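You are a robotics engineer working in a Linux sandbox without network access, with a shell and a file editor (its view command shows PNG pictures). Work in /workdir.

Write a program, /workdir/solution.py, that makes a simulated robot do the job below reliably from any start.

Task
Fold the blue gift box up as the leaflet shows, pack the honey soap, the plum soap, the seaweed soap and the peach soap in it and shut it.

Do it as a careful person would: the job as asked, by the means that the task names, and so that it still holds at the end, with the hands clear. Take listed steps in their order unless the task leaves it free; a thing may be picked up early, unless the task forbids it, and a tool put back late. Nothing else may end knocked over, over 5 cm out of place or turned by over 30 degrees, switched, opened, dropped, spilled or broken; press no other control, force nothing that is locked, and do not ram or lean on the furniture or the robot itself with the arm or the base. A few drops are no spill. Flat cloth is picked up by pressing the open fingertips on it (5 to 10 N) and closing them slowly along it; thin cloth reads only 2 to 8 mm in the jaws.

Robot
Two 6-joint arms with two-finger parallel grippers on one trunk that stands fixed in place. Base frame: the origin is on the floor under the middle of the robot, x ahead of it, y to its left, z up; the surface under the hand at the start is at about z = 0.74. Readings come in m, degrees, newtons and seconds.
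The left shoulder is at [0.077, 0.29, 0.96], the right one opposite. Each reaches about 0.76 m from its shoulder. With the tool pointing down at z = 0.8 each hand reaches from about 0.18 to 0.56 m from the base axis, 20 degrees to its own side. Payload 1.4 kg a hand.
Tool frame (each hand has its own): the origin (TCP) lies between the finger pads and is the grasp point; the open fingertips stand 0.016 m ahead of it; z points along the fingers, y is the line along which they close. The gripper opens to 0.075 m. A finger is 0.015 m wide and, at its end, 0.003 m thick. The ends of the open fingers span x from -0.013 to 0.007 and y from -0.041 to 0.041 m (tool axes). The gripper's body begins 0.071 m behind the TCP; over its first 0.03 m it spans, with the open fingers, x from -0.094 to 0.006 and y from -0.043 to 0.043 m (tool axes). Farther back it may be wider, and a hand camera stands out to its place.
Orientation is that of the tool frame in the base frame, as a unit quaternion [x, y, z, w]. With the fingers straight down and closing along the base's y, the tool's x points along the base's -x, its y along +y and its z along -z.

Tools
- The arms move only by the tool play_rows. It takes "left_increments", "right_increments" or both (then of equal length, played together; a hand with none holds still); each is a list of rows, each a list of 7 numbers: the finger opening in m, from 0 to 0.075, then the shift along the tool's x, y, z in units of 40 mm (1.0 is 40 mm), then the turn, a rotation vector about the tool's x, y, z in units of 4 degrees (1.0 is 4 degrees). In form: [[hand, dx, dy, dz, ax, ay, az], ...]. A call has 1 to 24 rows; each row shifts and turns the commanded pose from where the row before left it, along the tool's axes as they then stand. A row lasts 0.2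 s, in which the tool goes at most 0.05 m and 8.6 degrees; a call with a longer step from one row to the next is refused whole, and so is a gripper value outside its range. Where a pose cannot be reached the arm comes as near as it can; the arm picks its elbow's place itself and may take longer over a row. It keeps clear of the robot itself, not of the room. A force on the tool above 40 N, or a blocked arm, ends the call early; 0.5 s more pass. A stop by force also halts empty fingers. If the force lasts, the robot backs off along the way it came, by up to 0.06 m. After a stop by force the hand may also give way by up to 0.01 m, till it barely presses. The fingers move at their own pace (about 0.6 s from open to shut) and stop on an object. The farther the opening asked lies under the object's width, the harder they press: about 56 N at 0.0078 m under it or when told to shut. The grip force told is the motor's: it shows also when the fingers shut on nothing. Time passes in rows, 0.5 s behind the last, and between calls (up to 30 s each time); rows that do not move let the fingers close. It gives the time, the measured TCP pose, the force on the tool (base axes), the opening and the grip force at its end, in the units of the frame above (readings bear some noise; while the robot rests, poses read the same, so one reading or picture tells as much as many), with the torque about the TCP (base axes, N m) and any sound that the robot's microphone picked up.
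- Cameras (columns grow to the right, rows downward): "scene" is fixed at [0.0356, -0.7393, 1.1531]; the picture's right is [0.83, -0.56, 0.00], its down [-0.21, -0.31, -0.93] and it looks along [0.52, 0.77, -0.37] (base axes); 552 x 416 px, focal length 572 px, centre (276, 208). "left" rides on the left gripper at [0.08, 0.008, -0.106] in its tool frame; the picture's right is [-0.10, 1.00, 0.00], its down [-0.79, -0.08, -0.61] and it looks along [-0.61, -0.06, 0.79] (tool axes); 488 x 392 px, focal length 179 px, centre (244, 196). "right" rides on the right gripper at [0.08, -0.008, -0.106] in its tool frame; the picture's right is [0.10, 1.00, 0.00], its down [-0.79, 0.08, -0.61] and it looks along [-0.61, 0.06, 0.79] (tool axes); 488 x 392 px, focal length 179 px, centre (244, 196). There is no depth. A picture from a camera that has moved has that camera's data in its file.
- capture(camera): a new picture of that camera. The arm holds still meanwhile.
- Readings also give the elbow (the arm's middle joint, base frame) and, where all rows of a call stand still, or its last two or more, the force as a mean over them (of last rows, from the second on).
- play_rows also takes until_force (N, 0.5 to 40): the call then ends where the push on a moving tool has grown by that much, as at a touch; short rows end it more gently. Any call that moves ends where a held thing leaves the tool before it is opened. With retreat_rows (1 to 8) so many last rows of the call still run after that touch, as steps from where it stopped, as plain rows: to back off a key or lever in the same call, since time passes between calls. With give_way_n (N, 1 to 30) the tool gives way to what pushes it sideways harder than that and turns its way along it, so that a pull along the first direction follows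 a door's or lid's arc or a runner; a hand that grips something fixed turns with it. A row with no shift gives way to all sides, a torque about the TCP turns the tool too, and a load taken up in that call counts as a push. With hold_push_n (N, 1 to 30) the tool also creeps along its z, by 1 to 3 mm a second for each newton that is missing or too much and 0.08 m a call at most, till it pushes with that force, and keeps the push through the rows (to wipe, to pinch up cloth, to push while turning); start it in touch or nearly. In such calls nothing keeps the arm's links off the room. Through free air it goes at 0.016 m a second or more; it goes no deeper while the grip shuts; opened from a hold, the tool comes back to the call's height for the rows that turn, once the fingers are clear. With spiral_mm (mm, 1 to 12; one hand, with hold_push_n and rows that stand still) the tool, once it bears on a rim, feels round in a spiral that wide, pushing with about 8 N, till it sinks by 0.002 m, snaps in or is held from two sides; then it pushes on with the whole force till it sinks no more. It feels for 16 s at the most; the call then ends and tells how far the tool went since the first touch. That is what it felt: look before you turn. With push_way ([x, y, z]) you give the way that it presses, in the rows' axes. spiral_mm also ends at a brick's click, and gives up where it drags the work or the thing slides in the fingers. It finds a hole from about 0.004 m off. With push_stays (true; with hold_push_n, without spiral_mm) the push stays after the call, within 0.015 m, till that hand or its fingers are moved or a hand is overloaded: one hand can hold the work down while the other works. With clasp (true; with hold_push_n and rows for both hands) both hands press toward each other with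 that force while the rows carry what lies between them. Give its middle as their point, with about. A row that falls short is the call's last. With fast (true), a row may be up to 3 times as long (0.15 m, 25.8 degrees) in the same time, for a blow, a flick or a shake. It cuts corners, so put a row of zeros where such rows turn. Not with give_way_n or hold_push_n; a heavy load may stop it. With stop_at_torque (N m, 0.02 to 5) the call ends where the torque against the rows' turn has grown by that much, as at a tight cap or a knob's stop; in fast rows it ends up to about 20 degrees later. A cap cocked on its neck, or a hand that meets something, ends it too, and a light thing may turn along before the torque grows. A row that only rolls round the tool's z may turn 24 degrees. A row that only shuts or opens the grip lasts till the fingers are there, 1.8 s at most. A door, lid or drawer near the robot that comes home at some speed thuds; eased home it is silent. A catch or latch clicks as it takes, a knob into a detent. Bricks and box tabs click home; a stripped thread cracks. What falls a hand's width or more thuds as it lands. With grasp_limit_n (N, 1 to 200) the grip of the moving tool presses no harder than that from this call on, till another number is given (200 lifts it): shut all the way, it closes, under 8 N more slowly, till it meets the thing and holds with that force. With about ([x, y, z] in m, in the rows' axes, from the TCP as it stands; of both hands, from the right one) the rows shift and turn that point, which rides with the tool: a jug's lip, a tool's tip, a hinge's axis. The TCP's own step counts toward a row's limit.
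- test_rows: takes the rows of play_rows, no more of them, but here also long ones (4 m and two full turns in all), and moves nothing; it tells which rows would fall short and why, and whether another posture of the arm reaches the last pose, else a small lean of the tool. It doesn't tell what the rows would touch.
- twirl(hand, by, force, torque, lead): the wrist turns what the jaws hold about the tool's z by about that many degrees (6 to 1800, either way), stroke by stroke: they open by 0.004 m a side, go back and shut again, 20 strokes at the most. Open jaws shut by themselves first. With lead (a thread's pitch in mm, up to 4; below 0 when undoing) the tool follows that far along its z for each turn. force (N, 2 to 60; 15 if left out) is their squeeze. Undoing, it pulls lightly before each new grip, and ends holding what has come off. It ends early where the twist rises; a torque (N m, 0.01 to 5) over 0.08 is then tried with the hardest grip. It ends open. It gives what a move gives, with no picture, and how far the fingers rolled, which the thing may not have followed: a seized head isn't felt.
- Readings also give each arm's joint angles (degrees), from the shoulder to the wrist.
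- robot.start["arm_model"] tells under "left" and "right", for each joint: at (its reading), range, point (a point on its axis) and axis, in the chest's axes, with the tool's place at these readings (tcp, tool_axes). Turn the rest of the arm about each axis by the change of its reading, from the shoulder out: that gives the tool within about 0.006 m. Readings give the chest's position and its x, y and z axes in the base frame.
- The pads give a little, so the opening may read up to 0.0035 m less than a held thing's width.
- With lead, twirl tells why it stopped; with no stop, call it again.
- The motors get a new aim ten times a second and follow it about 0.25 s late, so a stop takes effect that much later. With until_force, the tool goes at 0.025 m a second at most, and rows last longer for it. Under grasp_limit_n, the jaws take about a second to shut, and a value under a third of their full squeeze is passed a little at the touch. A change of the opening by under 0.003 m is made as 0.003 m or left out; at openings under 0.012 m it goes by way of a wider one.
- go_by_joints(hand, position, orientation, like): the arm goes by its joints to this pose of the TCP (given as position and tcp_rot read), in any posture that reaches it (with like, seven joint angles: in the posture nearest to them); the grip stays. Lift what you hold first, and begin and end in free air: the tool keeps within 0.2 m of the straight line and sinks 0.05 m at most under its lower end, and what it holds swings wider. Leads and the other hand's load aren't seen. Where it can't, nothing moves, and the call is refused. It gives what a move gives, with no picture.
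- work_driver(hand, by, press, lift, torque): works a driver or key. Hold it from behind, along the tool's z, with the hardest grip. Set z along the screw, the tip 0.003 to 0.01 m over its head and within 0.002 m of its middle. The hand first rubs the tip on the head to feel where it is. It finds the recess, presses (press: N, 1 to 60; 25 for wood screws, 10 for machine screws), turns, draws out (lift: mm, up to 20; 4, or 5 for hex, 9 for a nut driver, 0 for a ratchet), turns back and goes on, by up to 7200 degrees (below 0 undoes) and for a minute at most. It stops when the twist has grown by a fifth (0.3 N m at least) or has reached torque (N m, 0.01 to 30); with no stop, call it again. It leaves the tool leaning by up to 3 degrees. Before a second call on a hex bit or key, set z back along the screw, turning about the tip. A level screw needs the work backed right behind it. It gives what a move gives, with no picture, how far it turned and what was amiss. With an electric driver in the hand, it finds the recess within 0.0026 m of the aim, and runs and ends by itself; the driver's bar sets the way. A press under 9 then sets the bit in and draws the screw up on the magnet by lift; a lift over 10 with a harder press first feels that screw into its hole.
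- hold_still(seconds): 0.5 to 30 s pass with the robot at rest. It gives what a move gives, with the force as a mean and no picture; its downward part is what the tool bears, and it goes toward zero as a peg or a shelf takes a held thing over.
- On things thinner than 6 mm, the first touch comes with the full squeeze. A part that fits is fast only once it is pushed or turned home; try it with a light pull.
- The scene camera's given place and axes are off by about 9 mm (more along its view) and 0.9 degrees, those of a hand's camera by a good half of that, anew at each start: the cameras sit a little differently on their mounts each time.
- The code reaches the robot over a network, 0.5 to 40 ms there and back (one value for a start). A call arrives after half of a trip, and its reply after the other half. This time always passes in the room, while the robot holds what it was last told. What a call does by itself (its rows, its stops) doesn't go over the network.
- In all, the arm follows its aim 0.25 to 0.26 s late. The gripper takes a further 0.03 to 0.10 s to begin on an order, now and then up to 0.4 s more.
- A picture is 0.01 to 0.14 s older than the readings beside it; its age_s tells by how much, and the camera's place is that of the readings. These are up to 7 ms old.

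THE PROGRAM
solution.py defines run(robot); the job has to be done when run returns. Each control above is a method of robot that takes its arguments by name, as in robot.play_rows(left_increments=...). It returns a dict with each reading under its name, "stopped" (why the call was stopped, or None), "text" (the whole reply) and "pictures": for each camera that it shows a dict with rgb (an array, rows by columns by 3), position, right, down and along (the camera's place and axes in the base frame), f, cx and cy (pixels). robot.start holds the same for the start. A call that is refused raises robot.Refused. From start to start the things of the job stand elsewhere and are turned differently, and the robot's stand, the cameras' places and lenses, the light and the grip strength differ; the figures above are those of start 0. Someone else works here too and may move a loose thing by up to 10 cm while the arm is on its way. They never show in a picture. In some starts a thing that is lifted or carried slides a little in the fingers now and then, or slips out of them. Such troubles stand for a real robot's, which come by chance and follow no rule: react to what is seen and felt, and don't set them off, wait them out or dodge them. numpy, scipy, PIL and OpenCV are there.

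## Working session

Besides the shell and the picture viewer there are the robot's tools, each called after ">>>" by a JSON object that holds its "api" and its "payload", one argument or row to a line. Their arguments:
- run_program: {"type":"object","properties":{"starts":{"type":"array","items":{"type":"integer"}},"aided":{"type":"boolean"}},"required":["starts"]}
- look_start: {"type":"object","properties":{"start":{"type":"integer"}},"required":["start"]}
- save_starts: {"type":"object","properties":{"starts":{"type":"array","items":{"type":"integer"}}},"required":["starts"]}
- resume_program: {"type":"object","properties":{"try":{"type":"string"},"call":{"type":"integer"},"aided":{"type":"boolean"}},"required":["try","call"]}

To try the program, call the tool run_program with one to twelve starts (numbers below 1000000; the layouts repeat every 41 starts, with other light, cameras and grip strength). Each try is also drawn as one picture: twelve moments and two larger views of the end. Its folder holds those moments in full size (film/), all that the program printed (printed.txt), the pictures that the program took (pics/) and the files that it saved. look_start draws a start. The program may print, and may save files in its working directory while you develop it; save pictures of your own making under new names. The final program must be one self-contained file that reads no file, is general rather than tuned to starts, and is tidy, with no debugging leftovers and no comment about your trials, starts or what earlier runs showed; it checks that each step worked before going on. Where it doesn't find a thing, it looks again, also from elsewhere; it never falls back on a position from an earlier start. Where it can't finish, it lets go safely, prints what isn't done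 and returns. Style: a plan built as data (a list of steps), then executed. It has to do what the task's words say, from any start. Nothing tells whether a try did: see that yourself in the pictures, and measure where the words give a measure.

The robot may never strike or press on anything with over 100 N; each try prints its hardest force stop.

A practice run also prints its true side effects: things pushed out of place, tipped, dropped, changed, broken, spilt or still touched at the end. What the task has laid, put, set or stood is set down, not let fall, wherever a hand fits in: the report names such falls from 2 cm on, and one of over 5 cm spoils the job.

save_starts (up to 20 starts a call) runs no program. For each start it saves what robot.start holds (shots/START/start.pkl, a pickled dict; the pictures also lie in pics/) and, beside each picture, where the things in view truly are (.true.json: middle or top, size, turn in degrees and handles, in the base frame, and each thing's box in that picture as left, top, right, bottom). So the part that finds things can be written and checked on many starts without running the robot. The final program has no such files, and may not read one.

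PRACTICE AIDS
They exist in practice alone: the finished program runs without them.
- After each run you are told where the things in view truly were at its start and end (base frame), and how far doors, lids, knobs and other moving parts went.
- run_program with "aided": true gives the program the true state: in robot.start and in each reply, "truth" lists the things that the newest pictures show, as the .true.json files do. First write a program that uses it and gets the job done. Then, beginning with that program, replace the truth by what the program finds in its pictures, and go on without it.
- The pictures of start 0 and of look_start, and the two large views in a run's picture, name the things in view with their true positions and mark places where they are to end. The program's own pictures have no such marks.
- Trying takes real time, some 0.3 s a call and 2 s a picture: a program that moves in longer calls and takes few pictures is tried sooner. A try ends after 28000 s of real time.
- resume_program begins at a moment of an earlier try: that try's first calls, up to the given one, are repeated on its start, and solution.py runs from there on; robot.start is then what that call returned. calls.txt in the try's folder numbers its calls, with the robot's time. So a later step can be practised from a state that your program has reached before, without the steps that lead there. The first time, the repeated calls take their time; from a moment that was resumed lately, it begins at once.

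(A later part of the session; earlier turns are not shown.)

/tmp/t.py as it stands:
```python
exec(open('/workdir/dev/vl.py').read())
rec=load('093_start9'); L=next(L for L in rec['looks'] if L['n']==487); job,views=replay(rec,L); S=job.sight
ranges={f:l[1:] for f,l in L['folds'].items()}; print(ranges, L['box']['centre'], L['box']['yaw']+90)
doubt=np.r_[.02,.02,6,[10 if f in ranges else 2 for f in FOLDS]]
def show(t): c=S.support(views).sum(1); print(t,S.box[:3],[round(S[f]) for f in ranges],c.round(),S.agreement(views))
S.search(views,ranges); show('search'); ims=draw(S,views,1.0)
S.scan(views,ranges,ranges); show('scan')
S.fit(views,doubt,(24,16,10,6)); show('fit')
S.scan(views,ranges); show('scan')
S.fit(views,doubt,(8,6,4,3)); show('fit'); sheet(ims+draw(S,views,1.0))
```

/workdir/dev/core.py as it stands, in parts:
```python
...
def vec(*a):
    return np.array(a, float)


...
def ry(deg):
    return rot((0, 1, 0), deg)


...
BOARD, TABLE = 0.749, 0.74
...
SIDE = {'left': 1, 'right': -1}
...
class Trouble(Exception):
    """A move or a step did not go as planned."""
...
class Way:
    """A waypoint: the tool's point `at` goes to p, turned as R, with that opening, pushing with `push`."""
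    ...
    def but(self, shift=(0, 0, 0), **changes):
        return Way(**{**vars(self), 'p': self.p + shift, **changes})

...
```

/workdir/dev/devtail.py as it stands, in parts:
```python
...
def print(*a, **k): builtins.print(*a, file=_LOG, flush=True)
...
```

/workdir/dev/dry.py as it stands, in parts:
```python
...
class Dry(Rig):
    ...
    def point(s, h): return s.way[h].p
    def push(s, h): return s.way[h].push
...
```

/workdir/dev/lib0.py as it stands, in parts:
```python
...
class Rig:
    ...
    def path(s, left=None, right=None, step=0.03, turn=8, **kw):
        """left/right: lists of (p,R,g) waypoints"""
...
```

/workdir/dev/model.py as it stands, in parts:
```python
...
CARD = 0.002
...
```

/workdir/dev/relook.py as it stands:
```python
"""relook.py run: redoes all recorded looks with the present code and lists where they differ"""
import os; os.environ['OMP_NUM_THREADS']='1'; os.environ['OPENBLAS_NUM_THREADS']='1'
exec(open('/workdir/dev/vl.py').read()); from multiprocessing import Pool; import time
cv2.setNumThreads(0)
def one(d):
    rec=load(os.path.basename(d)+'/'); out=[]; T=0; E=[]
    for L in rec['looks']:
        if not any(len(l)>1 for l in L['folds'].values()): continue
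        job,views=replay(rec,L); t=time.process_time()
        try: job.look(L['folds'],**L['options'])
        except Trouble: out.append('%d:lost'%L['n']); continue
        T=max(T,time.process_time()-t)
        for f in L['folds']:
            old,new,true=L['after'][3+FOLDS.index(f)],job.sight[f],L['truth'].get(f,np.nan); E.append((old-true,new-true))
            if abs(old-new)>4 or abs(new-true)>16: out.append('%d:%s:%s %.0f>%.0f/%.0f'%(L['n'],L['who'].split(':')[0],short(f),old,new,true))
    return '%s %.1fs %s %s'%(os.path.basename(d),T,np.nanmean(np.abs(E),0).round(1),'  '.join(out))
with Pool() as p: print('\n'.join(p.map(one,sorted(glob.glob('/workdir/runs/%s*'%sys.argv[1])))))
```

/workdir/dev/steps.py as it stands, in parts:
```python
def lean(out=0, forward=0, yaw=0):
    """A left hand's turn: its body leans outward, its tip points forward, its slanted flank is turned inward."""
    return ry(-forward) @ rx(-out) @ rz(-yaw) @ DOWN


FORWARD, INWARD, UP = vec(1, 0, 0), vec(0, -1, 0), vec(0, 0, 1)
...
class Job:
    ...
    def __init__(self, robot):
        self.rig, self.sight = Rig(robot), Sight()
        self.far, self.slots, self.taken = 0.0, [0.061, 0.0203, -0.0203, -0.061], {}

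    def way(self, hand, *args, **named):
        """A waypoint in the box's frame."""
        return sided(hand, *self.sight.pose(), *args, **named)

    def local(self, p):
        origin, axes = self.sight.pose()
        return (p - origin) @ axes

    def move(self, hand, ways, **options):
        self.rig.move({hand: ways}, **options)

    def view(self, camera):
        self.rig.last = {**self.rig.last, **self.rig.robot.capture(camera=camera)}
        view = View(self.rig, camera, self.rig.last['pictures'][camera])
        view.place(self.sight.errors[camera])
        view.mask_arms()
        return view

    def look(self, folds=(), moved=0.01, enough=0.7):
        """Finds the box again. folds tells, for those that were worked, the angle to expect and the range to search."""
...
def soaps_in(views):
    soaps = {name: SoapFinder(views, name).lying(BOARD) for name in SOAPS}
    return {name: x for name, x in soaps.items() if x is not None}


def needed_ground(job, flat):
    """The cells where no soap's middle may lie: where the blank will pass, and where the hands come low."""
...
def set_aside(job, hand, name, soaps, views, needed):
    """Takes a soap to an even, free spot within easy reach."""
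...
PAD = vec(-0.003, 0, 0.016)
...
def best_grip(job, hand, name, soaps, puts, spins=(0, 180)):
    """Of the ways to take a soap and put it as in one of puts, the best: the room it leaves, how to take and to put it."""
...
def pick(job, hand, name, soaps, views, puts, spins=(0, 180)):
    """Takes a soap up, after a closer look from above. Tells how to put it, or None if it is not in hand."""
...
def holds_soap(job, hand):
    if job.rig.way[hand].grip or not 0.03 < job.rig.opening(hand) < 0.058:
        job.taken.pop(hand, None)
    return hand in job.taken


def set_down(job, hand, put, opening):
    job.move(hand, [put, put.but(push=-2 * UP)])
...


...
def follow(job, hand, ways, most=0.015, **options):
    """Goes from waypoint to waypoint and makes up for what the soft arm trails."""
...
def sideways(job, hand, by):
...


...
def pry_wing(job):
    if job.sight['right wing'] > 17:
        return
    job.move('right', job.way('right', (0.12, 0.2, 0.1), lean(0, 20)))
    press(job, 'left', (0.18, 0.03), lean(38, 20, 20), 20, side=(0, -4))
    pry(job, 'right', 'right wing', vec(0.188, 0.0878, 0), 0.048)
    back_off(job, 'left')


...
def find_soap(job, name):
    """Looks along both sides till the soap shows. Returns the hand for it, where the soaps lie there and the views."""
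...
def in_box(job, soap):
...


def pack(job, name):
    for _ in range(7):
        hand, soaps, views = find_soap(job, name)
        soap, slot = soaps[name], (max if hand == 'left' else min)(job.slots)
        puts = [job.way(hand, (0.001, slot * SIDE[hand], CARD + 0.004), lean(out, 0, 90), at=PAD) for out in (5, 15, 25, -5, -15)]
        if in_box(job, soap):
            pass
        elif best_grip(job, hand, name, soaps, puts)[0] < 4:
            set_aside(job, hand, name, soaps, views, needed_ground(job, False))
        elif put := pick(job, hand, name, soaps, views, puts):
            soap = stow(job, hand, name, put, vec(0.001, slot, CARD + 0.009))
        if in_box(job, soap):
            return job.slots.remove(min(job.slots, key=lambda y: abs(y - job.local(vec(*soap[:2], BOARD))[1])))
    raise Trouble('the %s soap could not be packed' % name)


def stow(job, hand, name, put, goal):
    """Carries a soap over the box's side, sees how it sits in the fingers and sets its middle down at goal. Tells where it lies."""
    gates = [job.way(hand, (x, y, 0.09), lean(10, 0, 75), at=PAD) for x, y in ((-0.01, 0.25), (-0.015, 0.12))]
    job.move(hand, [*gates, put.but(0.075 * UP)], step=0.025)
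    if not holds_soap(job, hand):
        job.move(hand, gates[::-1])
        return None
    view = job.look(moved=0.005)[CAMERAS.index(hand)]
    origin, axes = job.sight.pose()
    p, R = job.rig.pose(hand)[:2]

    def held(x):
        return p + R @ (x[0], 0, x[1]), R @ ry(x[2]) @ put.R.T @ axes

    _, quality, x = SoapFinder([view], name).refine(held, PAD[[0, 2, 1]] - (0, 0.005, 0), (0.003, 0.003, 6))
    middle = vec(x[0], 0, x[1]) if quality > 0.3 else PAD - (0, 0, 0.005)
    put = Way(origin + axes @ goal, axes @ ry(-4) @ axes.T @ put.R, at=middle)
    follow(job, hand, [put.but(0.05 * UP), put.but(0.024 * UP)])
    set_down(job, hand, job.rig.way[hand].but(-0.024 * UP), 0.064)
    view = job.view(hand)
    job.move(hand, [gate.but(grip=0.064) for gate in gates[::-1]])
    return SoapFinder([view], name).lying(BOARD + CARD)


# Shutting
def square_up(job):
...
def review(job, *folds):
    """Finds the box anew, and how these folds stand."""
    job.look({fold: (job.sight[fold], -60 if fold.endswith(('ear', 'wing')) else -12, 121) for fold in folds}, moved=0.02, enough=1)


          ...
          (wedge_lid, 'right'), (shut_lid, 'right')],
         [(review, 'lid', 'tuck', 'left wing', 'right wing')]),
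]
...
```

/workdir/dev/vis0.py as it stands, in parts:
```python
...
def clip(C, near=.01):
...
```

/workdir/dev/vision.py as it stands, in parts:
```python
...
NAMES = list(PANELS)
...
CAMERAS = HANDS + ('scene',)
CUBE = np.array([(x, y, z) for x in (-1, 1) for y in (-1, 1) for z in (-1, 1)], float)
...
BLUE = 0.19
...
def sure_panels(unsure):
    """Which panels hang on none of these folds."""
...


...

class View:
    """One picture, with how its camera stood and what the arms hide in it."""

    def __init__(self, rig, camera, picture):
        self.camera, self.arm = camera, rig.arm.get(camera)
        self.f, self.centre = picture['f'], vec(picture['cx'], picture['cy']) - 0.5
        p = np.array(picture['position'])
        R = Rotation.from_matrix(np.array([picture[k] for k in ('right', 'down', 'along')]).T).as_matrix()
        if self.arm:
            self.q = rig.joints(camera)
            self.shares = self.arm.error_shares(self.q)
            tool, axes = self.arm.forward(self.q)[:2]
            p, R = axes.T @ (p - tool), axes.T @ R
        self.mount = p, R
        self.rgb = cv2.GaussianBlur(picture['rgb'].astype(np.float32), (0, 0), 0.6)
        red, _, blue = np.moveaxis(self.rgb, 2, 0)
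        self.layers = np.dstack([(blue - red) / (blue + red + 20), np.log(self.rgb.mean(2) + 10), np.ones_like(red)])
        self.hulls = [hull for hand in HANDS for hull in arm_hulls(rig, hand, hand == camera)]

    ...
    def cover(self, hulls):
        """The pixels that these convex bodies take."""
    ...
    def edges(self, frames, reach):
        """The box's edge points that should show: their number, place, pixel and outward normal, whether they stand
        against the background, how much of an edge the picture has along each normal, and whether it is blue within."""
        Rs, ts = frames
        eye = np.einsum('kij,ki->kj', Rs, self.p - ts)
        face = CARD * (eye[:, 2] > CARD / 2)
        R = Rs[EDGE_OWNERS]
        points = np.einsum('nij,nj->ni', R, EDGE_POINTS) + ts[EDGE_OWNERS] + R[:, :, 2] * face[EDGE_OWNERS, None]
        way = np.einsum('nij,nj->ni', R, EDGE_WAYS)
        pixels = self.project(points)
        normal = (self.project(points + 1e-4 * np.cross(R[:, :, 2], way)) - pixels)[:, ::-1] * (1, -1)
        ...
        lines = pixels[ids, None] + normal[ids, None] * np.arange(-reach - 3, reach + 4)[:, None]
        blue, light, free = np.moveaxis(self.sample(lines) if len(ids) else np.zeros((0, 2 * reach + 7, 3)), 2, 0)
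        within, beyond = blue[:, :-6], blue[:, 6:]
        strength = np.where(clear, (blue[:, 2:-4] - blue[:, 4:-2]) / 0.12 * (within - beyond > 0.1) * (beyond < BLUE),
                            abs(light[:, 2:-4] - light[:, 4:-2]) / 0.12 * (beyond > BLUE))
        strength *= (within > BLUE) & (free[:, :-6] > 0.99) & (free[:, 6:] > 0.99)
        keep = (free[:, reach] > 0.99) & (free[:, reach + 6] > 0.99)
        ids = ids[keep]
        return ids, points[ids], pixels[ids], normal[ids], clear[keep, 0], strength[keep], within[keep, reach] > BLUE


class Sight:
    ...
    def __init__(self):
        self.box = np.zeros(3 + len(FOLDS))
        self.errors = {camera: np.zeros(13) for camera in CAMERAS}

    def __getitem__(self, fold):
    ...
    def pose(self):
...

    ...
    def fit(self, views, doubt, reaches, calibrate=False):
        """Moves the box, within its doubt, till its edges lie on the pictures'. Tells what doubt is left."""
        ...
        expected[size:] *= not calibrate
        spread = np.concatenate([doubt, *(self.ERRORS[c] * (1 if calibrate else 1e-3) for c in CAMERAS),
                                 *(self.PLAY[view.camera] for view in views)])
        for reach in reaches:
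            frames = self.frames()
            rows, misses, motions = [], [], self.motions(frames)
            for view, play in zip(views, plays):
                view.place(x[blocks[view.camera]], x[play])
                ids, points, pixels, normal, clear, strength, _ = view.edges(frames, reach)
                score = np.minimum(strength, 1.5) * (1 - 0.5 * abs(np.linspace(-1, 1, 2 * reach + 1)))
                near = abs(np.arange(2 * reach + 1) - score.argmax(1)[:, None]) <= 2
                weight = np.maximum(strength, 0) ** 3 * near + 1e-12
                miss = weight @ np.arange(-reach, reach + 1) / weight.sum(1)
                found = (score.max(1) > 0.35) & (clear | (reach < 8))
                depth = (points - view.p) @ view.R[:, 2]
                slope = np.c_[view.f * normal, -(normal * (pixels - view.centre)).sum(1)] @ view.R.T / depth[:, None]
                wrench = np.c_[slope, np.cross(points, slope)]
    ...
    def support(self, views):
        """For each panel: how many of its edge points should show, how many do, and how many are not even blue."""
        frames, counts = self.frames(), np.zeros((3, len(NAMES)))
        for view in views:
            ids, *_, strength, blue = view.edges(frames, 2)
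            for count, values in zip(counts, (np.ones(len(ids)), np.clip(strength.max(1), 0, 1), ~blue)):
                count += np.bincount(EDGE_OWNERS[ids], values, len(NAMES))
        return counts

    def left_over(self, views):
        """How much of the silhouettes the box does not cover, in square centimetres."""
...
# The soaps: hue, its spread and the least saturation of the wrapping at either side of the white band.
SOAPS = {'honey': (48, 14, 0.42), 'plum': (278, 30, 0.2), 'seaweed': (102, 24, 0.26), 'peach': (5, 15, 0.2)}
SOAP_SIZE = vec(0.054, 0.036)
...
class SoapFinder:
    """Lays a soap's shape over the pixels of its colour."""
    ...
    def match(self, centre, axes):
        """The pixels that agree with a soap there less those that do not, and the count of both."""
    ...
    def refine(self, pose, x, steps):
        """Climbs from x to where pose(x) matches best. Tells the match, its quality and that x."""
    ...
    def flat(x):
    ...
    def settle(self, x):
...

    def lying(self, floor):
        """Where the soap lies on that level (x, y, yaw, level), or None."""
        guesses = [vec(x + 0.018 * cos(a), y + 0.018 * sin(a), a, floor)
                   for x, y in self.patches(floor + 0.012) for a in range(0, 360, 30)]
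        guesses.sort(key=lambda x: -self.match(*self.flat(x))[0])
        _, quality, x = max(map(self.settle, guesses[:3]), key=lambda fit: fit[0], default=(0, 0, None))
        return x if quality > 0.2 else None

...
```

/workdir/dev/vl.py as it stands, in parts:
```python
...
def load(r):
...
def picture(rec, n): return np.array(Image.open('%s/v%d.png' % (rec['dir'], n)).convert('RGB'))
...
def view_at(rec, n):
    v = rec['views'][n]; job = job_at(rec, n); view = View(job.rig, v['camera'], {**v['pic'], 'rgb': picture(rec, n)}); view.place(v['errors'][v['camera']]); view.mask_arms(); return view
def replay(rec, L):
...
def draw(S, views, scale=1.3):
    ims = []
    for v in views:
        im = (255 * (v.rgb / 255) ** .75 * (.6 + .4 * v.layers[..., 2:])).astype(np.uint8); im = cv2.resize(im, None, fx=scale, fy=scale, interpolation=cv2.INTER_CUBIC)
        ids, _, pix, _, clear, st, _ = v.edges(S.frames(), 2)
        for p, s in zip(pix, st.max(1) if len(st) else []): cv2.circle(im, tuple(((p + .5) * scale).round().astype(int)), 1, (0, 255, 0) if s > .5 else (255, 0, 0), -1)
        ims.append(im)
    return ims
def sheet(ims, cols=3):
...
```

```bash
cd /workdir; for d in runs/08[5-9]* runs/09[0-3]*; do grep -h "^  soap" $d/log.txt | tr -s ' ' | sed 's/ soap//' | paste -s | grep . ; done; cat > /tmp/t2.py <<'E'
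exec(open('/workdir/dev/vl.py').read())
rec=load('093_start8'); sheet([cv2.resize(picture(rec,n)[:260,84:404],None,fx=1.3,fy=1.3) for n in (350,357,385,391,407,414,430,436)],4)
rec=load('093_start9'); L=next(L for L in rec['looks'] if L['n']==487); job,views=replay(rec,L); S=job.sight; S.box[:3]=.476,.004,2.7
for a in (10,19,22,25,28,31,34,40,60,80,90,96):
    S['lid']=a; print(a,(S.support(views)@sure_panels(['tuck','left wing','right wing'])).round(),S.support(views)[:,NAMES.index('lid')].round(),round(S.left_over(views)))
E
python /tmp/t2.py
```

```text
 [ 2. 63. 11.] 0.0 0	 [ 3. -60. 11.] 0.0 0	 [-1. 26. 11.] 0.0 0	 [ 5. -19. 11.] -1.0 0
 [-0. 58. 11.] 0.0 0	 [ 2. -60. 11.] 1.0 0	 [ 1. 19. 11.] 0.0 0	 [ 3. -20. 11.] 0.0 0
 [-2. 63. 11.] 0.0 0
 [-2. 59. 11.] 1.0 0	 [ 3. -62. 11.] 0.0 0	 [-2. 22. 11.] 1.0 0	 [ -2. -23. 11.] -2.0 0
 [ 1. 62. 11.] 0.0 0	 [ 1. -58. 11.] -1.0 0	 [-0. 25. 11.] 0.0 0	 [ -0. -22. 11.] 0.0 0
 [-1. 65. 11.] 2.0 0	 [ 1. -62. 11.] 0.0 0	 [ 1. 23. 11.] 2.0 0	 [ 2. -20. 11.] 0.0 0
 [ 2. 62. 11.] 1.0 0	 [ 0. -63. 11.] -5.0 0	 [ 0. 22. 11.] 0.0 0	 [ -0. -25. 11.] -2.0 0
 [ 0. 64. 11.] 0.0 0	 [ 0. -64. 11.] 0.0 0	 [-1. 21. 11.] 4.0 0
 [ 2. 63. 11.] 0.0 0	 [ 2. -62. 11.] -1.0 0	 [ 0. 22. 11.] 1.0 0	 [ 1. -21. 11.] -1.0 0
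 [ 3. 62. 11.] 0.0 0	 [ 0. -58. 11.] -2.0 0	 [ 0. 21. 11.] 1.0 0	 [ 0. -16. 11.] 0.0 0
 [ 1. 61. 11.] 0.0 0	 [ 4. -59. 11.] 0.0 0	 [ 2. 20. 11.] 1.0 0	 [ 1. -21. 11.] -1.0 0
 [-2. 65. 11.] 1.0 0	 [ 1. -57. 11.] 0.0 0	 [ 0. 22. 11.] 1.0 0	 [ 2. -20. 11.] 0.0 0
 [ 3. 60. 11.] 1.0 0	 [ 1. -63. 11.] 0.0 0	 [ 3. 21. 11.] 1.0 0	 [ 1. -20. 11.] -1.0 0
 [-1. 63. 11.] 0.0 0	 [ -3. -63. 11.] -1.0 0	 [-2. 16. 11.] 0.0 0	 [ -2. -23. 11.] 0.0 0
 [ 2. 54. 11.] 0.0 0	 [ 3. -59. 11.] -1.0 0	 [-1. 19. 19.] 0.0 33	 [ 1. -64. 29.] -1.0 0
 [ 1. 60. 11.] 0.0 0	 [ -2. -59. 11.] 0.0 0	 [-2. 21. 11.] 0.0 0	 [ 2. -16. 11.] 0.0 0
10 [732. 460. 227.] [35. 15.  8.] 264
19 [695. 444. 225.] [20.  3.  6.] 271
22 [679. 439. 225.] [17.  1.  6.] 280
25 [654. 433. 219.] [13.  4.  3.] 299
28 [668. 440. 223.] [31. 14.  4.] 323
31 [632. 421. 201.] [26.  9.  1.] 362
34 [599. 408. 180.] [25.  7.  2.] 405
40 [563. 394. 167.] [19.  5.  4.] 494
60 [530. 323. 110.] [195.  42.  66.] 629
80 [459. 257. 117.] [223.  51.  94.] 669
90 [456. 302.  97.] [227. 103.  72.] 674
96 [574. 436.  90.] [143.  57.  30.] 674
```

View /workdir/v/a.png

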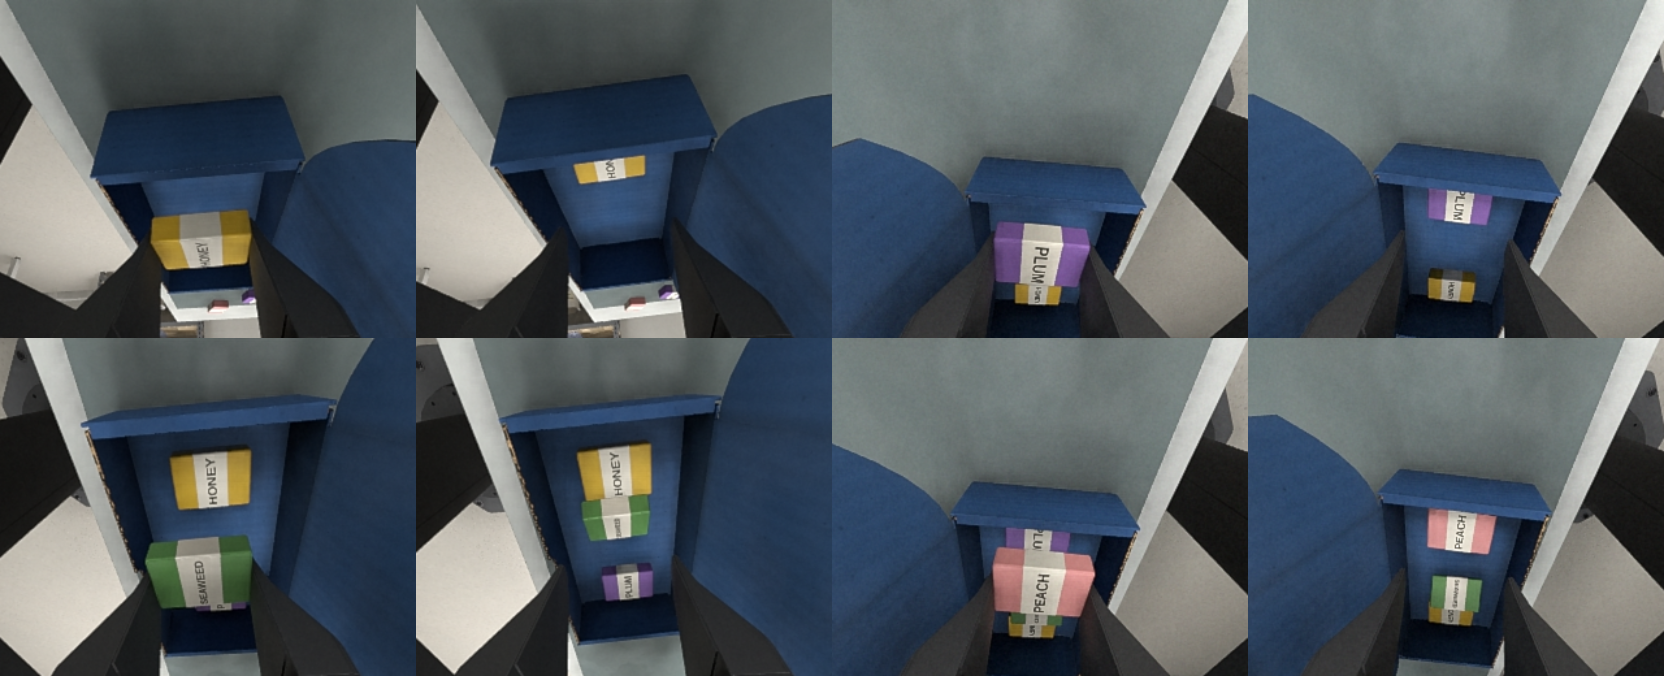

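```bash
cd /workdir; python - <<'E'
p='/workdir/dev/vision.py'; s=open(p).read()
def rep(a,b):
    global s
    assert s.count(a)==1,(a,s.count(a)); s=s.replace(a,b)
rep('''        against the background, how much of an edge the picture has along each normal, and whether it is blue within."""''',
    '''        against the background, and how much of an edge the picture has along each normal."""''')
rep("clear[keep, 0], strength[keep], within[keep, reach] > BLUE","clear[keep, 0], strength[keep]")
rep("clear, strength, _ = view.edges","clear, strength = view.edges")
rep('''how many do, and how many are not even blue."""''','''how many do, and how many lie off the silhouette."""''')
rep('''            ids, *_, strength, blue = view.edges(frames, 2)
            for count, values in zip(counts, (np.ones(len(ids)), np.clip(strength.max(1), 0, 1), ~blue)):
''','''            ids, _, pixels, normal, _, strength = view.edges(frames, 2)
            column, row = (pixels - 3 * normal).round().astype(int).T
            for count, values in zip(counts, (np.ones(len(ids)), np.clip(strength.max(1), 0, 1), ~view.silhouette[row, column])):
''')
open(p,'w').write(s)
p='/workdir/dev/steps.py'; s=open(p).read()
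rep("-60 if fold.endswith(('ear', 'wing')) else -12, 121) for fold in folds}, moved=0.02, enough=1)","-60 if fold.endswith(('ear', 'wing')) else -12, 93 if fold == 'lid' else 121)\n              for fold in folds}, moved=0.02, enough=1)")
a=s.index("def pack(job"); b=s.index("# Shutting")
s=s[:a]+'''def pack(job, name):
    for _ in range(7):
        hand, soaps, views = find_soap(job, name)
        if in_box(job, soaps[name]):
            return job.slots.remove(min(job.slots, key=lambda y: abs(y - job.local(vec(*soaps[name][:2], BOARD))[1])))
        slot = (max if hand == 'left' else min)(job.slots)
        puts = [job.way(hand, (0.001, slot * SIDE[hand], CARD + 0.004), lean(out, 0, 90), at=PAD) for out in (5, 15, 25, -5, -15)]
        if best_grip(job, hand, name, soaps, puts)[0] < 4:
            set_aside(job, hand, name, soaps, views, needed_ground(job, False))
        elif (put := pick(job, hand, name, soaps, views, puts)) and stow(job, hand, name, put, vec(0.001, slot, CARD + 0.009)):
            return job.slots.remove(slot)
    raise Trouble('the %s soap could not be packed' % name)


def stow(job, hand, name, put, goal):
    """Carries a soap over the box's side, sees how it sits in the fingers and sets its middle down at goal. Tells whether it is in."""
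    gates = [job.way(hand, (x, y, 0.09), lean(10, 0, 75), at=PAD) for x, y in ((-0.01, 0.25), (-0.015, 0.12))]
    job.move(hand, [*gates, put.but(0.075 * UP)], step=0.025)
    if not holds_soap(job, hand):
        job.move(hand, gates[::-1])
        return False
    view = job.look(moved=0.005)[CAMERAS.index(hand)]
    origin, axes = job.sight.pose()
    p, R = job.rig.pose(hand)[:2]

    def held(x):
        return p + R @ (x[0], 0, x[1]), R @ ry(x[2]) @ put.R.T @ axes

    _, quality, x = SoapFinder([view], name).refine(held, PAD[[0, 2, 1]] - (0, 0.005, 0), (0.003, 0.003, 6))
    middle = vec(x[0], 0, x[1]) if quality > 0.3 else PAD - (0, 0, 0.005)
    lower(job, hand, Way(origin + axes @ goal, axes @ ry(-4) @ axes.T @ put.R, at=middle))
    job.move(hand, job.way(hand, (-0.005, 0.02, 0.1), lean(12, 3, 90), 0.064))
    view = job.view(hand)
    job.move(hand, [gate.but(grip=0.064) for gate in gates[::-1]])
    return in_box(job, SoapFinder([view], name).lying(BOARD + CARD))


def lower(job, hand, put):
    """Sets a soap into the row. Where it lands on a neighbour, it feels for the gap and edges that one aside."""
    follow(job, hand, [put.but(0.05 * UP), put.but(0.024 * UP)])
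    aim = job.rig.way[hand].but(-0.024 * UP)
    for by in (0, -0.006, 0.006, -0.011):
        beside = aim.but(sideways(job, hand, by))
        job.move(hand, [beside.but(0.024 * UP), beside])
        if (job.rig.point(hand) - put.p)[2] < 0.01:
            break
        job.move(hand, beside.but(0.024 * UP))
    set_down(job, hand, aim, 0.064)


'''+s[b:]
rep("[0.061, 0.0203, -0.0203, -0.061]","[0.062, 0.0205, -0.0205, -0.062]")
open(p,'w').write(s)
E
sed -i 's/clear, st, _ = v.edges/clear, st = v.edges/' dev/vl.py; python /tmp/t.py
cat > /tmp/t2.py <<'E'
exec(open('/workdir/dev/vl.py').read())
rec=load('093_start1'); views=[view_at(rec,n) for n in (398,400,402)]; F=SoapFinder(views,'peach'); x=F.lying(BOARD); print(x,F.settle(x), F.settle(vec(.44,-.282,rec['views'][398]['T']['peach soap']['yaw'],BOARD)))
sheet([v.rgb.astype(np.uint8) for v in views]+[np.dstack([(e*127+128).astype(np.uint8)]*3) for e in F.evidence])
E
python /tmp/t2.py
```

```text
{'lid': (-12, 121), 'tuck': (-12, 121), 'left wing': (-60, 121), 'right wing': (-60, 121)} [0.479, -0.005, 0.75] 1.0
search [0.476 0.004 2.757] [-3, 84, 91, 85] [1061.  545.  151.] -31.200559083145645
scan [0.476 0.004 2.757] [27, 3, 105, 87] [1029.  716.   36.] 250.3681015763631
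fit [0.477 0.    1.322] [26, 4, 98, 92] [1038.  723.   26.] 262.0819206812251
scan [0.477 0.    1.322] [26, 4, 98, 96] [1035.  724.   25.] 264.9860565463673
fit [0.478 0.001 1.344] [26, 4, 97, 93] [999. 701.  25.] 256.4408226339798
[  0.723  -0.593 182.5     0.749] (np.float64(361.0), np.float64(0.6551724137931034), array([  0.723,  -0.595, 177.5  ,   0.749])) (np.float64(-2106.0), np.float64(-0.9905926622765757), array([ 0.429, -0.288,  9.   ,  0.749]))
```

View /workdir/v/a.png

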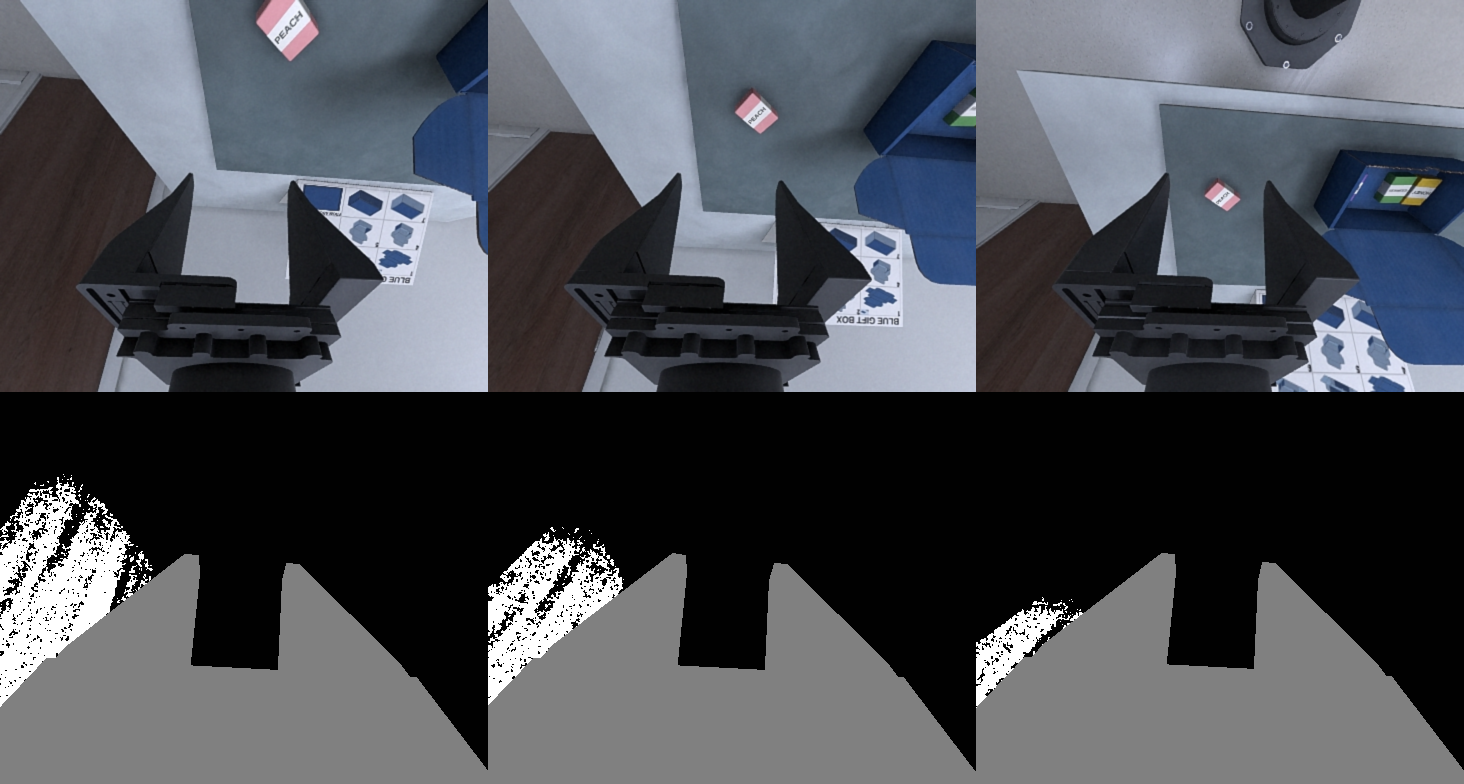

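```bash
cd /workdir; ls shots | sort -n | paste -s; ls shots/1 shots/1/pics; python - <<'E'
import json,glob
t=json.load(open(glob.glob('/workdir/shots/1/pics/*right.true.json')[0])); print(str(t)[:600])
E
```

```text
0	1	2	3	4	5	6	7	8	9	10	11	12	13	14	15	16	17	18	19	20	21	22	23	24	25	26	27	28	29
shots/1:
pics
start.pkl

shots/1/pics:
000_left.json
000_left.png
000_left.true.json
000_right.json
000_right.png
000_right.true.json
000_scene.json
000_scene.png
000_scene.true.json
{'time_s': 0.0, 'things': [{'name': 'blue gift box', 'centre': [0.444, 0.04, 0.75], 'size': [0.191, 0.112, 0.002], 'yaw': -90.0, 'tilt': 0, 'foot_top_z': [0.749, 0.751], 'box': [239, 163, 325, 205]}, {'name': 'honey soap', 'centre': [0.33, 0.335, 0.758], 'size': [0.054, 0.036, 0.018], 'yaw': -41.0, 'tilt': 0, 'foot_top_z': [0.749, 0.767], 'box': [408, 147, 446, 176]}, {'name': 'blue gift box inside', 'top': [0.448, 0.04, 0.751], 'size': [0.152, 0.086], 'yaw': -90.0}, {'name': 'plum soap', 'centre': [0.526, -0.326, 0.758], 'size': [0.054, 0.036, 0.018], 'yaw': 73.0, 'tilt': 0, 'foot_top_z': [0.
```

>>> {"api": "save_starts", "payload": {
  "starts": [82,83,84,85,86,87,88,89,90,91,92,93,94,95,96,97,98,99,100,101]
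}}

```text
shots/82: start.pkl, pics/000_scene.true.json, pics/000_right.true.json, pics/000_left.true.json
shots/83: start.pkl, pics/000_scene.true.json, pics/000_right.true.json, pics/000_left.true.json
shots/84: start.pkl, pics/000_scene.true.json, pics/000_right.true.json, pics/000_left.true.json
shots/85: start.pkl, pics/000_scene.true.json, pics/000_right.true.json, pics/000_left.true.json
shots/86: start.pkl, pics/000_scene.true.json, pics/000_right.true.json, pics/000_left.true.json
shots/87: start.pkl, pics/000_scene.true.json, pics/000_right.true.json, pics/000_left.true.json
shots/88: start.pkl, pics/000_scene.true.json, pics/000_right.true.json, pics/000_left.true.json
shots/89: start.pkl, pics/000_scene.true.json, pics/000_right.true.json, pics/000_left.true.json
shots/90: start.pkl, pics/000_scene.true.json, pics/000_right.true.json, pics/000_left.true.json
shots/91: start.pkl, pics/000_scene.true.json, pics/000_right.true.json, pics/000_left.true.json
shots/92: start.pkl, pics/000_scene.true.json, pics/000_right.true.json, pics/000_left.true.json
shots/93: start.pkl, pics/000_scene.true.json, pics/000_right.true.json, pics/000_left.true.json
shots/94: start.pkl, pics/000_scene.true.json, pics/000_right.true.json, pics/000_left.true.json
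shots/95: start.pkl, pics/000_scene.true.json, pics/000_right.true.json, pics/000_left.true.json
shots/96: start.pkl, pics/000_scene.true.json, pics/000_right.true.json, pics/000_left.true.json
shots/97: start.pkl, pics/000_scene.true.json, pics/000_right.true.json, pics/000_left.true.json
shots/98: start.pkl, pics/000_scene.true.json, pics/000_right.true.json, pics/000_left.true.json
shots/99: start.pkl, pics/000_scene.true.json, pics/000_right.true.json, pics/000_left.true.json
shots/100: start.pkl, pics/000_scene.true.json, pics/000_right.true.json, pics/000_left.true.json
shots/101: start.pkl, pics/000_scene.true.json, pics/000_right.true.json, pics/000_left.true.json
```

```bash
cd /workdir; cat > /tmp/col.py <<'E'
import json,glob,cv2,numpy as np
from PIL import Image
np.set_printoptions(precision=2,suppress=True,linewidth=200)
wrap=lambda d:(d+180)%360-180
H={'honey':48,'plum':278,'seaweed':102,'peach':0}
def none(rgb): return rgb
def grey(rgb):
    p=rgb[::4,::4].reshape(-1,3); p=p[(np.ptp(p,axis=1)<.25*p.max(1))&(p.min(1)>40)&(p.max(1)<250)]
    t=np.median(p/p.mean(1,keepdims=True),0); return rgb/t
def bright(rgb):
    p=rgb[::4,::4].reshape(-1,3); p=p[(np.ptp(p,axis=1)<.3*p.max(1))&(p.max(1)<250)]; p=p[p.mean(1)>np.percentile(p.mean(1),85)]
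    t=p.mean(0); return rgb/t*t.mean()
for f in (none,grey,bright):
    R={k:[] for k in H}; B=[]; G=[]
    for j in glob.glob('/workdir/shots/*/pics/*.true.json'):
        rgb=f(cv2.GaussianBlur(np.array(Image.open(j.replace('.true.json','.png')).convert('RGB')).astype(np.float32),(0,0),.6)).astype(np.float32)
        hsv=cv2.cvtColor(rgb,cv2.COLOR_RGB2HSV); bl=(rgb[...,2]-rgb[...,0])/(rgb[...,2]+rgb[...,0]+20)
        for t in json.load(open(j))['things']:
            n=t['name'].split()[0]
            if 'box' not in t: continue
            l,tp,r,b=t['box']; l=max(l,0); tp=max(tp,0)
            if t['name']=='blue gift box' and r-l>20 and b-tp>10: B.append(np.percentile(bl[tp:b,l:r],70))
            if t['name']=='gift box work board':
                x=bl[tp:b,l:r][(rgb[tp:b,l:r].min(2)>45)]; x=x[x<.25]
                if len(x)>100: G.append(np.percentile(x,80))
            if n in H and 'scene' not in j:
                p=hsv[tp:b,l:r].reshape(-1,3); p=p[(abs(wrap(p[:,0]-H[n]))<45)&(p[:,1]>.15)&(p[:,2]>50)]
                if len(p)>120:
                    p=p[p[:,1]>np.percentile(p[:,1],85)*.7]; R[n].append((np.median(wrap(p[:,0]-H[n]))+H[n],np.median(p[:,1]),np.median(p[:,2])))
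    print(f.__name__,'box',np.percentile(B,[0,3,10,50,100]),'board',np.percentile(G,[0,50,90,100]))
    for n,v in R.items(): v=np.array(v); print('  ',n,len(v),*[np.percentile(v[:,k],[0,10,50,90,100]) for k in range(3)])
E
python /tmp/col.py
```

```text
none box [0.19 0.27 0.29 0.32 0.41] board [-0.04  0.03  0.06  0.08]
   honey 81 [34.28 43.68 46.33 49.64 53.01] [0.52 0.6  0.66 0.72 0.76] [ 98.5  122.56 202.37 237.65 248.62]
   plum 75 [258.62 264.61 274.47 285.61 319.55] [0.3  0.33 0.35 0.39 0.44] [ 81.26 105.6  146.39 184.2  222.62]
   seaweed 82 [ 76.94  95.22 102.25 112.36 124.6 ] [0.3  0.35 0.4  0.43 0.47] [ 75.04  92.42 147.62 182.94 197.8 ]
   peach 76 [-18.53  -0.48   6.69  11.35  15.37] [0.24 0.26 0.32 0.37 0.46] [ 86.64 116.97 188.18 231.8  246.55]
grey box [0.3  0.33 0.33 0.34 0.36] board [0.02 0.05 0.06 0.06]
   honey 81 [40.   44.14 45.08 47.16 51.51] [0.54 0.6  0.65 0.7  0.71] [ 99.57 117.21 201.47 238.87 251.87]
   plum 76 [266.13 268.14 270.61 272.41 282.15] [0.35 0.37 0.38 0.4  0.44] [ 81.86 106.59 152.9  186.93 221.49]
   seaweed 81 [ 96.53 103.8  105.98 108.31 111.36] [0.32 0.34 0.37 0.39 0.45] [ 60.97  90.55 145.76 181.91 194.94]
   peach 74 [-3.56 -1.4   0.    2.02  3.95] [0.24 0.27 0.3  0.32 0.38] [ 84.58 107.87 185.43 228.13 248.86]
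bright box [0.32 0.33 0.33 0.34 0.37] board [0.04 0.05 0.06 0.06]
   honey 81 [43.93 44.42 45.41 47.67 52.67] [0.54 0.59 0.65 0.69 0.71] [ 99.51 117.54 200.19 239.35 251.02]
   plum 76 [266.16 267.54 269.35 271.15 272.96] [0.35 0.37 0.39 0.4  0.45] [ 80.39 106.37 155.66 187.77 222.98]
   seaweed 81 [102.69 104.52 106.83 109.06 111.87] [0.32 0.34 0.36 0.39 0.45] [ 60.2   90.24 146.04 182.24 195.19]
   peach 75 [-3.84 -1.75 -0.42  1.51  3.68] [0.24 0.27 0.29 0.31 0.35] [ 80.29 107.82 185.54 227.02 248.06]
```

```bash
cd /workdir; python - <<'E'
p='/workdir/dev/vision.py'; s=open(p).read()
def rep(a,b):
    global s
    assert s.count(a)==1,(a,s.count(a)); s=s.replace(a,b)
rep('''class View:''','''def colour_cast(rgb):
    """A camera's tint, from the brightest of a picture's nearly grey pixels."""
    pixels = rgb[::3, ::3].reshape(-1, 3).astype(float)
    pixels = pixels[(np.ptp(pixels, axis=1) < 0.3 * pixels.max(1)) & (pixels.max(1) < 250)]
    white = pixels[pixels.sum(1) >= np.percentile(pixels.sum(1), 85)].mean(0)
    return white / white.mean()


class View:''')
rep("def __init__(self, rig, camera, picture):","def __init__(self, rig, camera, picture, cast):")
rep("picture['rgb'].astype(np.float32), (0, 0), 0.6)","(picture['rgb'] / cast).astype(np.float32), (0, 0), 0.6)")
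rep("        self.errors = {camera: np.zeros(13) for camera in CAMERAS}\n","        self.errors, self.casts = {camera: np.zeros(13) for camera in CAMERAS}, {}\n")
rep("SOAPS = {'honey': (48, 14, 0.42), 'plum': (278, 30, 0.2), 'seaweed': (102, 24, 0.26), 'peach': (5, 15, 0.2)}",
    "SOAPS = {'honey': (48, 14, 0.36), 'plum': (272, 22, 0.2), 'seaweed': (106, 24, 0.22), 'peach': (0, 18, 0.15)}")
open(p,'w').write(s)
p='/workdir/dev/steps.py'; s=open(p).read()
rep('''        view = View(self.rig, camera, self.rig.last['pictures'][camera])
''','''        picture = self.rig.last['pictures'][camera]
        if camera not in self.sight.casts:
            self.sight.casts[camera] = colour_cast(picture['rgb'])
        view = View(self.rig, camera, picture, self.sight.casts[camera])
''')
open(p,'w').write(s)
p='/workdir/dev/vl.py'; s=open(p).read()
rep("{**v['pic'], 'rgb': picture(rec, n)})","{**v['pic'], 'rgb': picture(rec, n)}, colour_cast(picture(rec, min(k for k, w in rec['views'].items() if w['camera'] == v['camera']))))")
open(p,'w').write(s)
E
cat > /tmp/t2.py <<'E'
exec(open('/workdir/dev/vl.py').read())
for r in ('093_start1','093_start9','093_start8','093_start21'):
    rec=load(r)
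    for c in CAMERAS:
        C=np.array([colour_cast(picture(rec,n)) for n,v in rec['views'].items() if v['camera']==c]); print(r,c,C[0],np.median(C,0),C.std(0))
E
python /tmp/t2.py
```

```text
093_start1 left [0.964 1.02  1.016] [0.961 1.021 1.018] [0.006 0.002 0.005]
093_start1 right [0.951 0.982 1.068] [0.953 0.982 1.065] [0.004 0.002 0.003]
093_start1 scene [0.982 1.015 1.003] [0.983 1.015 1.002] [0.002 0.    0.002]
093_start9 left [1.034 1.022 0.944] [1.035 1.024 0.943] [0.007 0.003 0.006]
093_start9 right [0.991 1.024 0.986] [0.987 1.023 0.991] [0.006 0.002 0.007]
093_start9 scene [1.004 1.035 0.961] [1.002 1.034 0.965] [0.001 0.001 0.002]
093_start8 left [1.019 1.009 0.972] [1.019 1.01  0.971] [0.007 0.002 0.005]
093_start8 right [1.008 1.01  0.982] [1.01  1.009 0.982] [0.006 0.002 0.005]
093_start8 scene [1.007 1.014 0.979] [1.009 1.014 0.978] [0.001 0.    0.001]
093_start21 left [1.039 0.996 0.965] [1.036 0.997 0.967] [0.006 0.002 0.005]
093_start21 right [1.004 1.006 0.99 ] [1.004 1.006 0.99 ] [0.004 0.001 0.003]
093_start21 scene [1.008 0.999 0.992] [1.008 0.999 0.992] [0.    0.001 0.001]
```

```bash
cd /workdir; python - <<'E'
p='/workdir/dev/vision.py'; s=open(p).read()
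def rep(a,b):
    global s
    assert s.count(a)==1,(a,s.count(a)); s=s.replace(a,b)
rep('''        guesses.sort(key=lambda x: -self.match(*self.flat(x))[0])
        _, quality, x = max(map(self.settle, guesses[:3]), key=lambda fit: fit[0], default=(0, 0, None))
''','''        guesses = sorted(filter(self.stands_out, guesses), key=lambda x: -self.match(*self.flat(x))[0])
        _, quality, x = max(map(self.settle, guesses[:3]), key=lambda fit: fit[0], default=(0, 0, None))
''')
rep('''    def lying(self''','''    def stands_out(self, x):
        """Whether the colour ends near that place, as a soap's does."""
        around = [self.flat(x)[0] + CUBE * (0.055, 0.055, 0.015)]
        return sum((evidence[view.cover(around)] + 0.4).sum() for view, evidence in zip(self.views, self.evidence)
                   if evidence.any()) < 0

    def lying(self''')
rep('''        return sum((evidence[view.cover(around)] + 0.4).sum() for view, evidence in zip(self.views, self.evidence)
                   if evidence.any()) < 0
''','''        votes = np.concatenate([evidence[view.cover(around)] for view, evidence in zip(self.views, self.evidence)])
        return votes.sum() < -0.5 * abs(votes).sum()
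''')
open(p,'w').write(s)
E
cat > dev/soaptest.py <<'E'
import os; os.environ['OMP_NUM_THREADS']='1'; os.environ['OPENBLAS_NUM_THREADS']='1'
exec(open('/workdir/dev/vl.py').read()); from multiprocessing import Pool; import time
cv2.setNumThreads(0)
def one(d):
    rec=load(os.path.basename(d)+'/'); out=[]; T=0; E=[]
    ns=[int(m)+1 for m in re.findall(r'm#(\d+) look_for_soaps',open(d+'/log.txt').read())]; ns=[n for n in ns if n in rec['views']]
    for i in range(0,len(ns)-2,3):
        t=time.process_time(); found=soaps_in([view_at(rec,n) for n in ns[i:i+3]]); T=max(T,time.process_time()-t); v=rec['views'][ns[i+2]]
        for name in SOAPS:
            t=v['T'].get(name+' soap'); x=found.get(name)
            if t is None:
                if x is not None: out.append('%d:%s false %s'%(ns[i],name,x[:2]))
                continue
            c=t['centre']; own=c[1]*SIDE[v['camera']]>0
            if x is None:
                if own and abs(c[1])>.1: out.append('%d:%s missed %s'%(ns[i],name,c[:2]))
            else:
                e=np.linalg.norm(x[:2]-c[:2]); E.append(e)
                if e>(.025 if own else .06): out.append('%d:%s off %s/%s'%(ns[i],name,x[:2],c[:2]))
    return '%s %.1fs n%d %.3f %s'%(os.path.basename(d),T,len(E),np.median(E),'  '.join(out))
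with Pool() as p: print('\n'.join(p.map(one,sorted(glob.glob('/workdir/runs/%s*'%sys.argv[1])))))
E
python dev/soaptest.py 093; python dev/relook.py 093; python dev/mk.py
```

```text
093_start1 0.6s n29 0.010 
093_start10 0.6s n25 0.018 
093_start12 0.7s n24 0.007 
093_start2 0.6s n24 0.006 
093_start21 0.5s n29 0.017 
093_start26 0.6s n25 0.005 
093_start4 0.4s n8 0.008 
093_start5 0.6s n29 0.011 
093_start8 0.6s n25 0.022 34:peach off [ 0.578 -0.24 ]/[0.596, -0.22]  49:peach off [ 0.58  -0.239]/[0.596, -0.22]
093_start9 0.6s n20 0.007 
093_start1 1.7s [1.6 1.5] 
093_start10 1.6s [1.4 1.4] 
093_start12 1.7s [1.5 1.6] 
093_start2 1.7s [1.6 1.7] 
093_start21 1.7s [2. 2.] 
093_start26 1.6s [1.7 1.7] 
093_start4 1.6s [1.3 1.4] 357:lost  373:lost  389:lost
093_start5 1.6s [1.4 1.2] 
093_start8 1.7s [3.1 3. ] 171:fold_back:rw 85>85/44
093_start9 9.4s [9.4 2.4] 487:review:L -3>25/28  487:review:T 84>4/1  487:review:rw 85>93/90  503:review:L -3>26/28  503:review:T 84>4/1  503:review:lw 91>97/88  503:review:rw 85>93/90  519:review:L -3>26/28  519:review:T 84>4/1  519:review:rw 85>93/90
```

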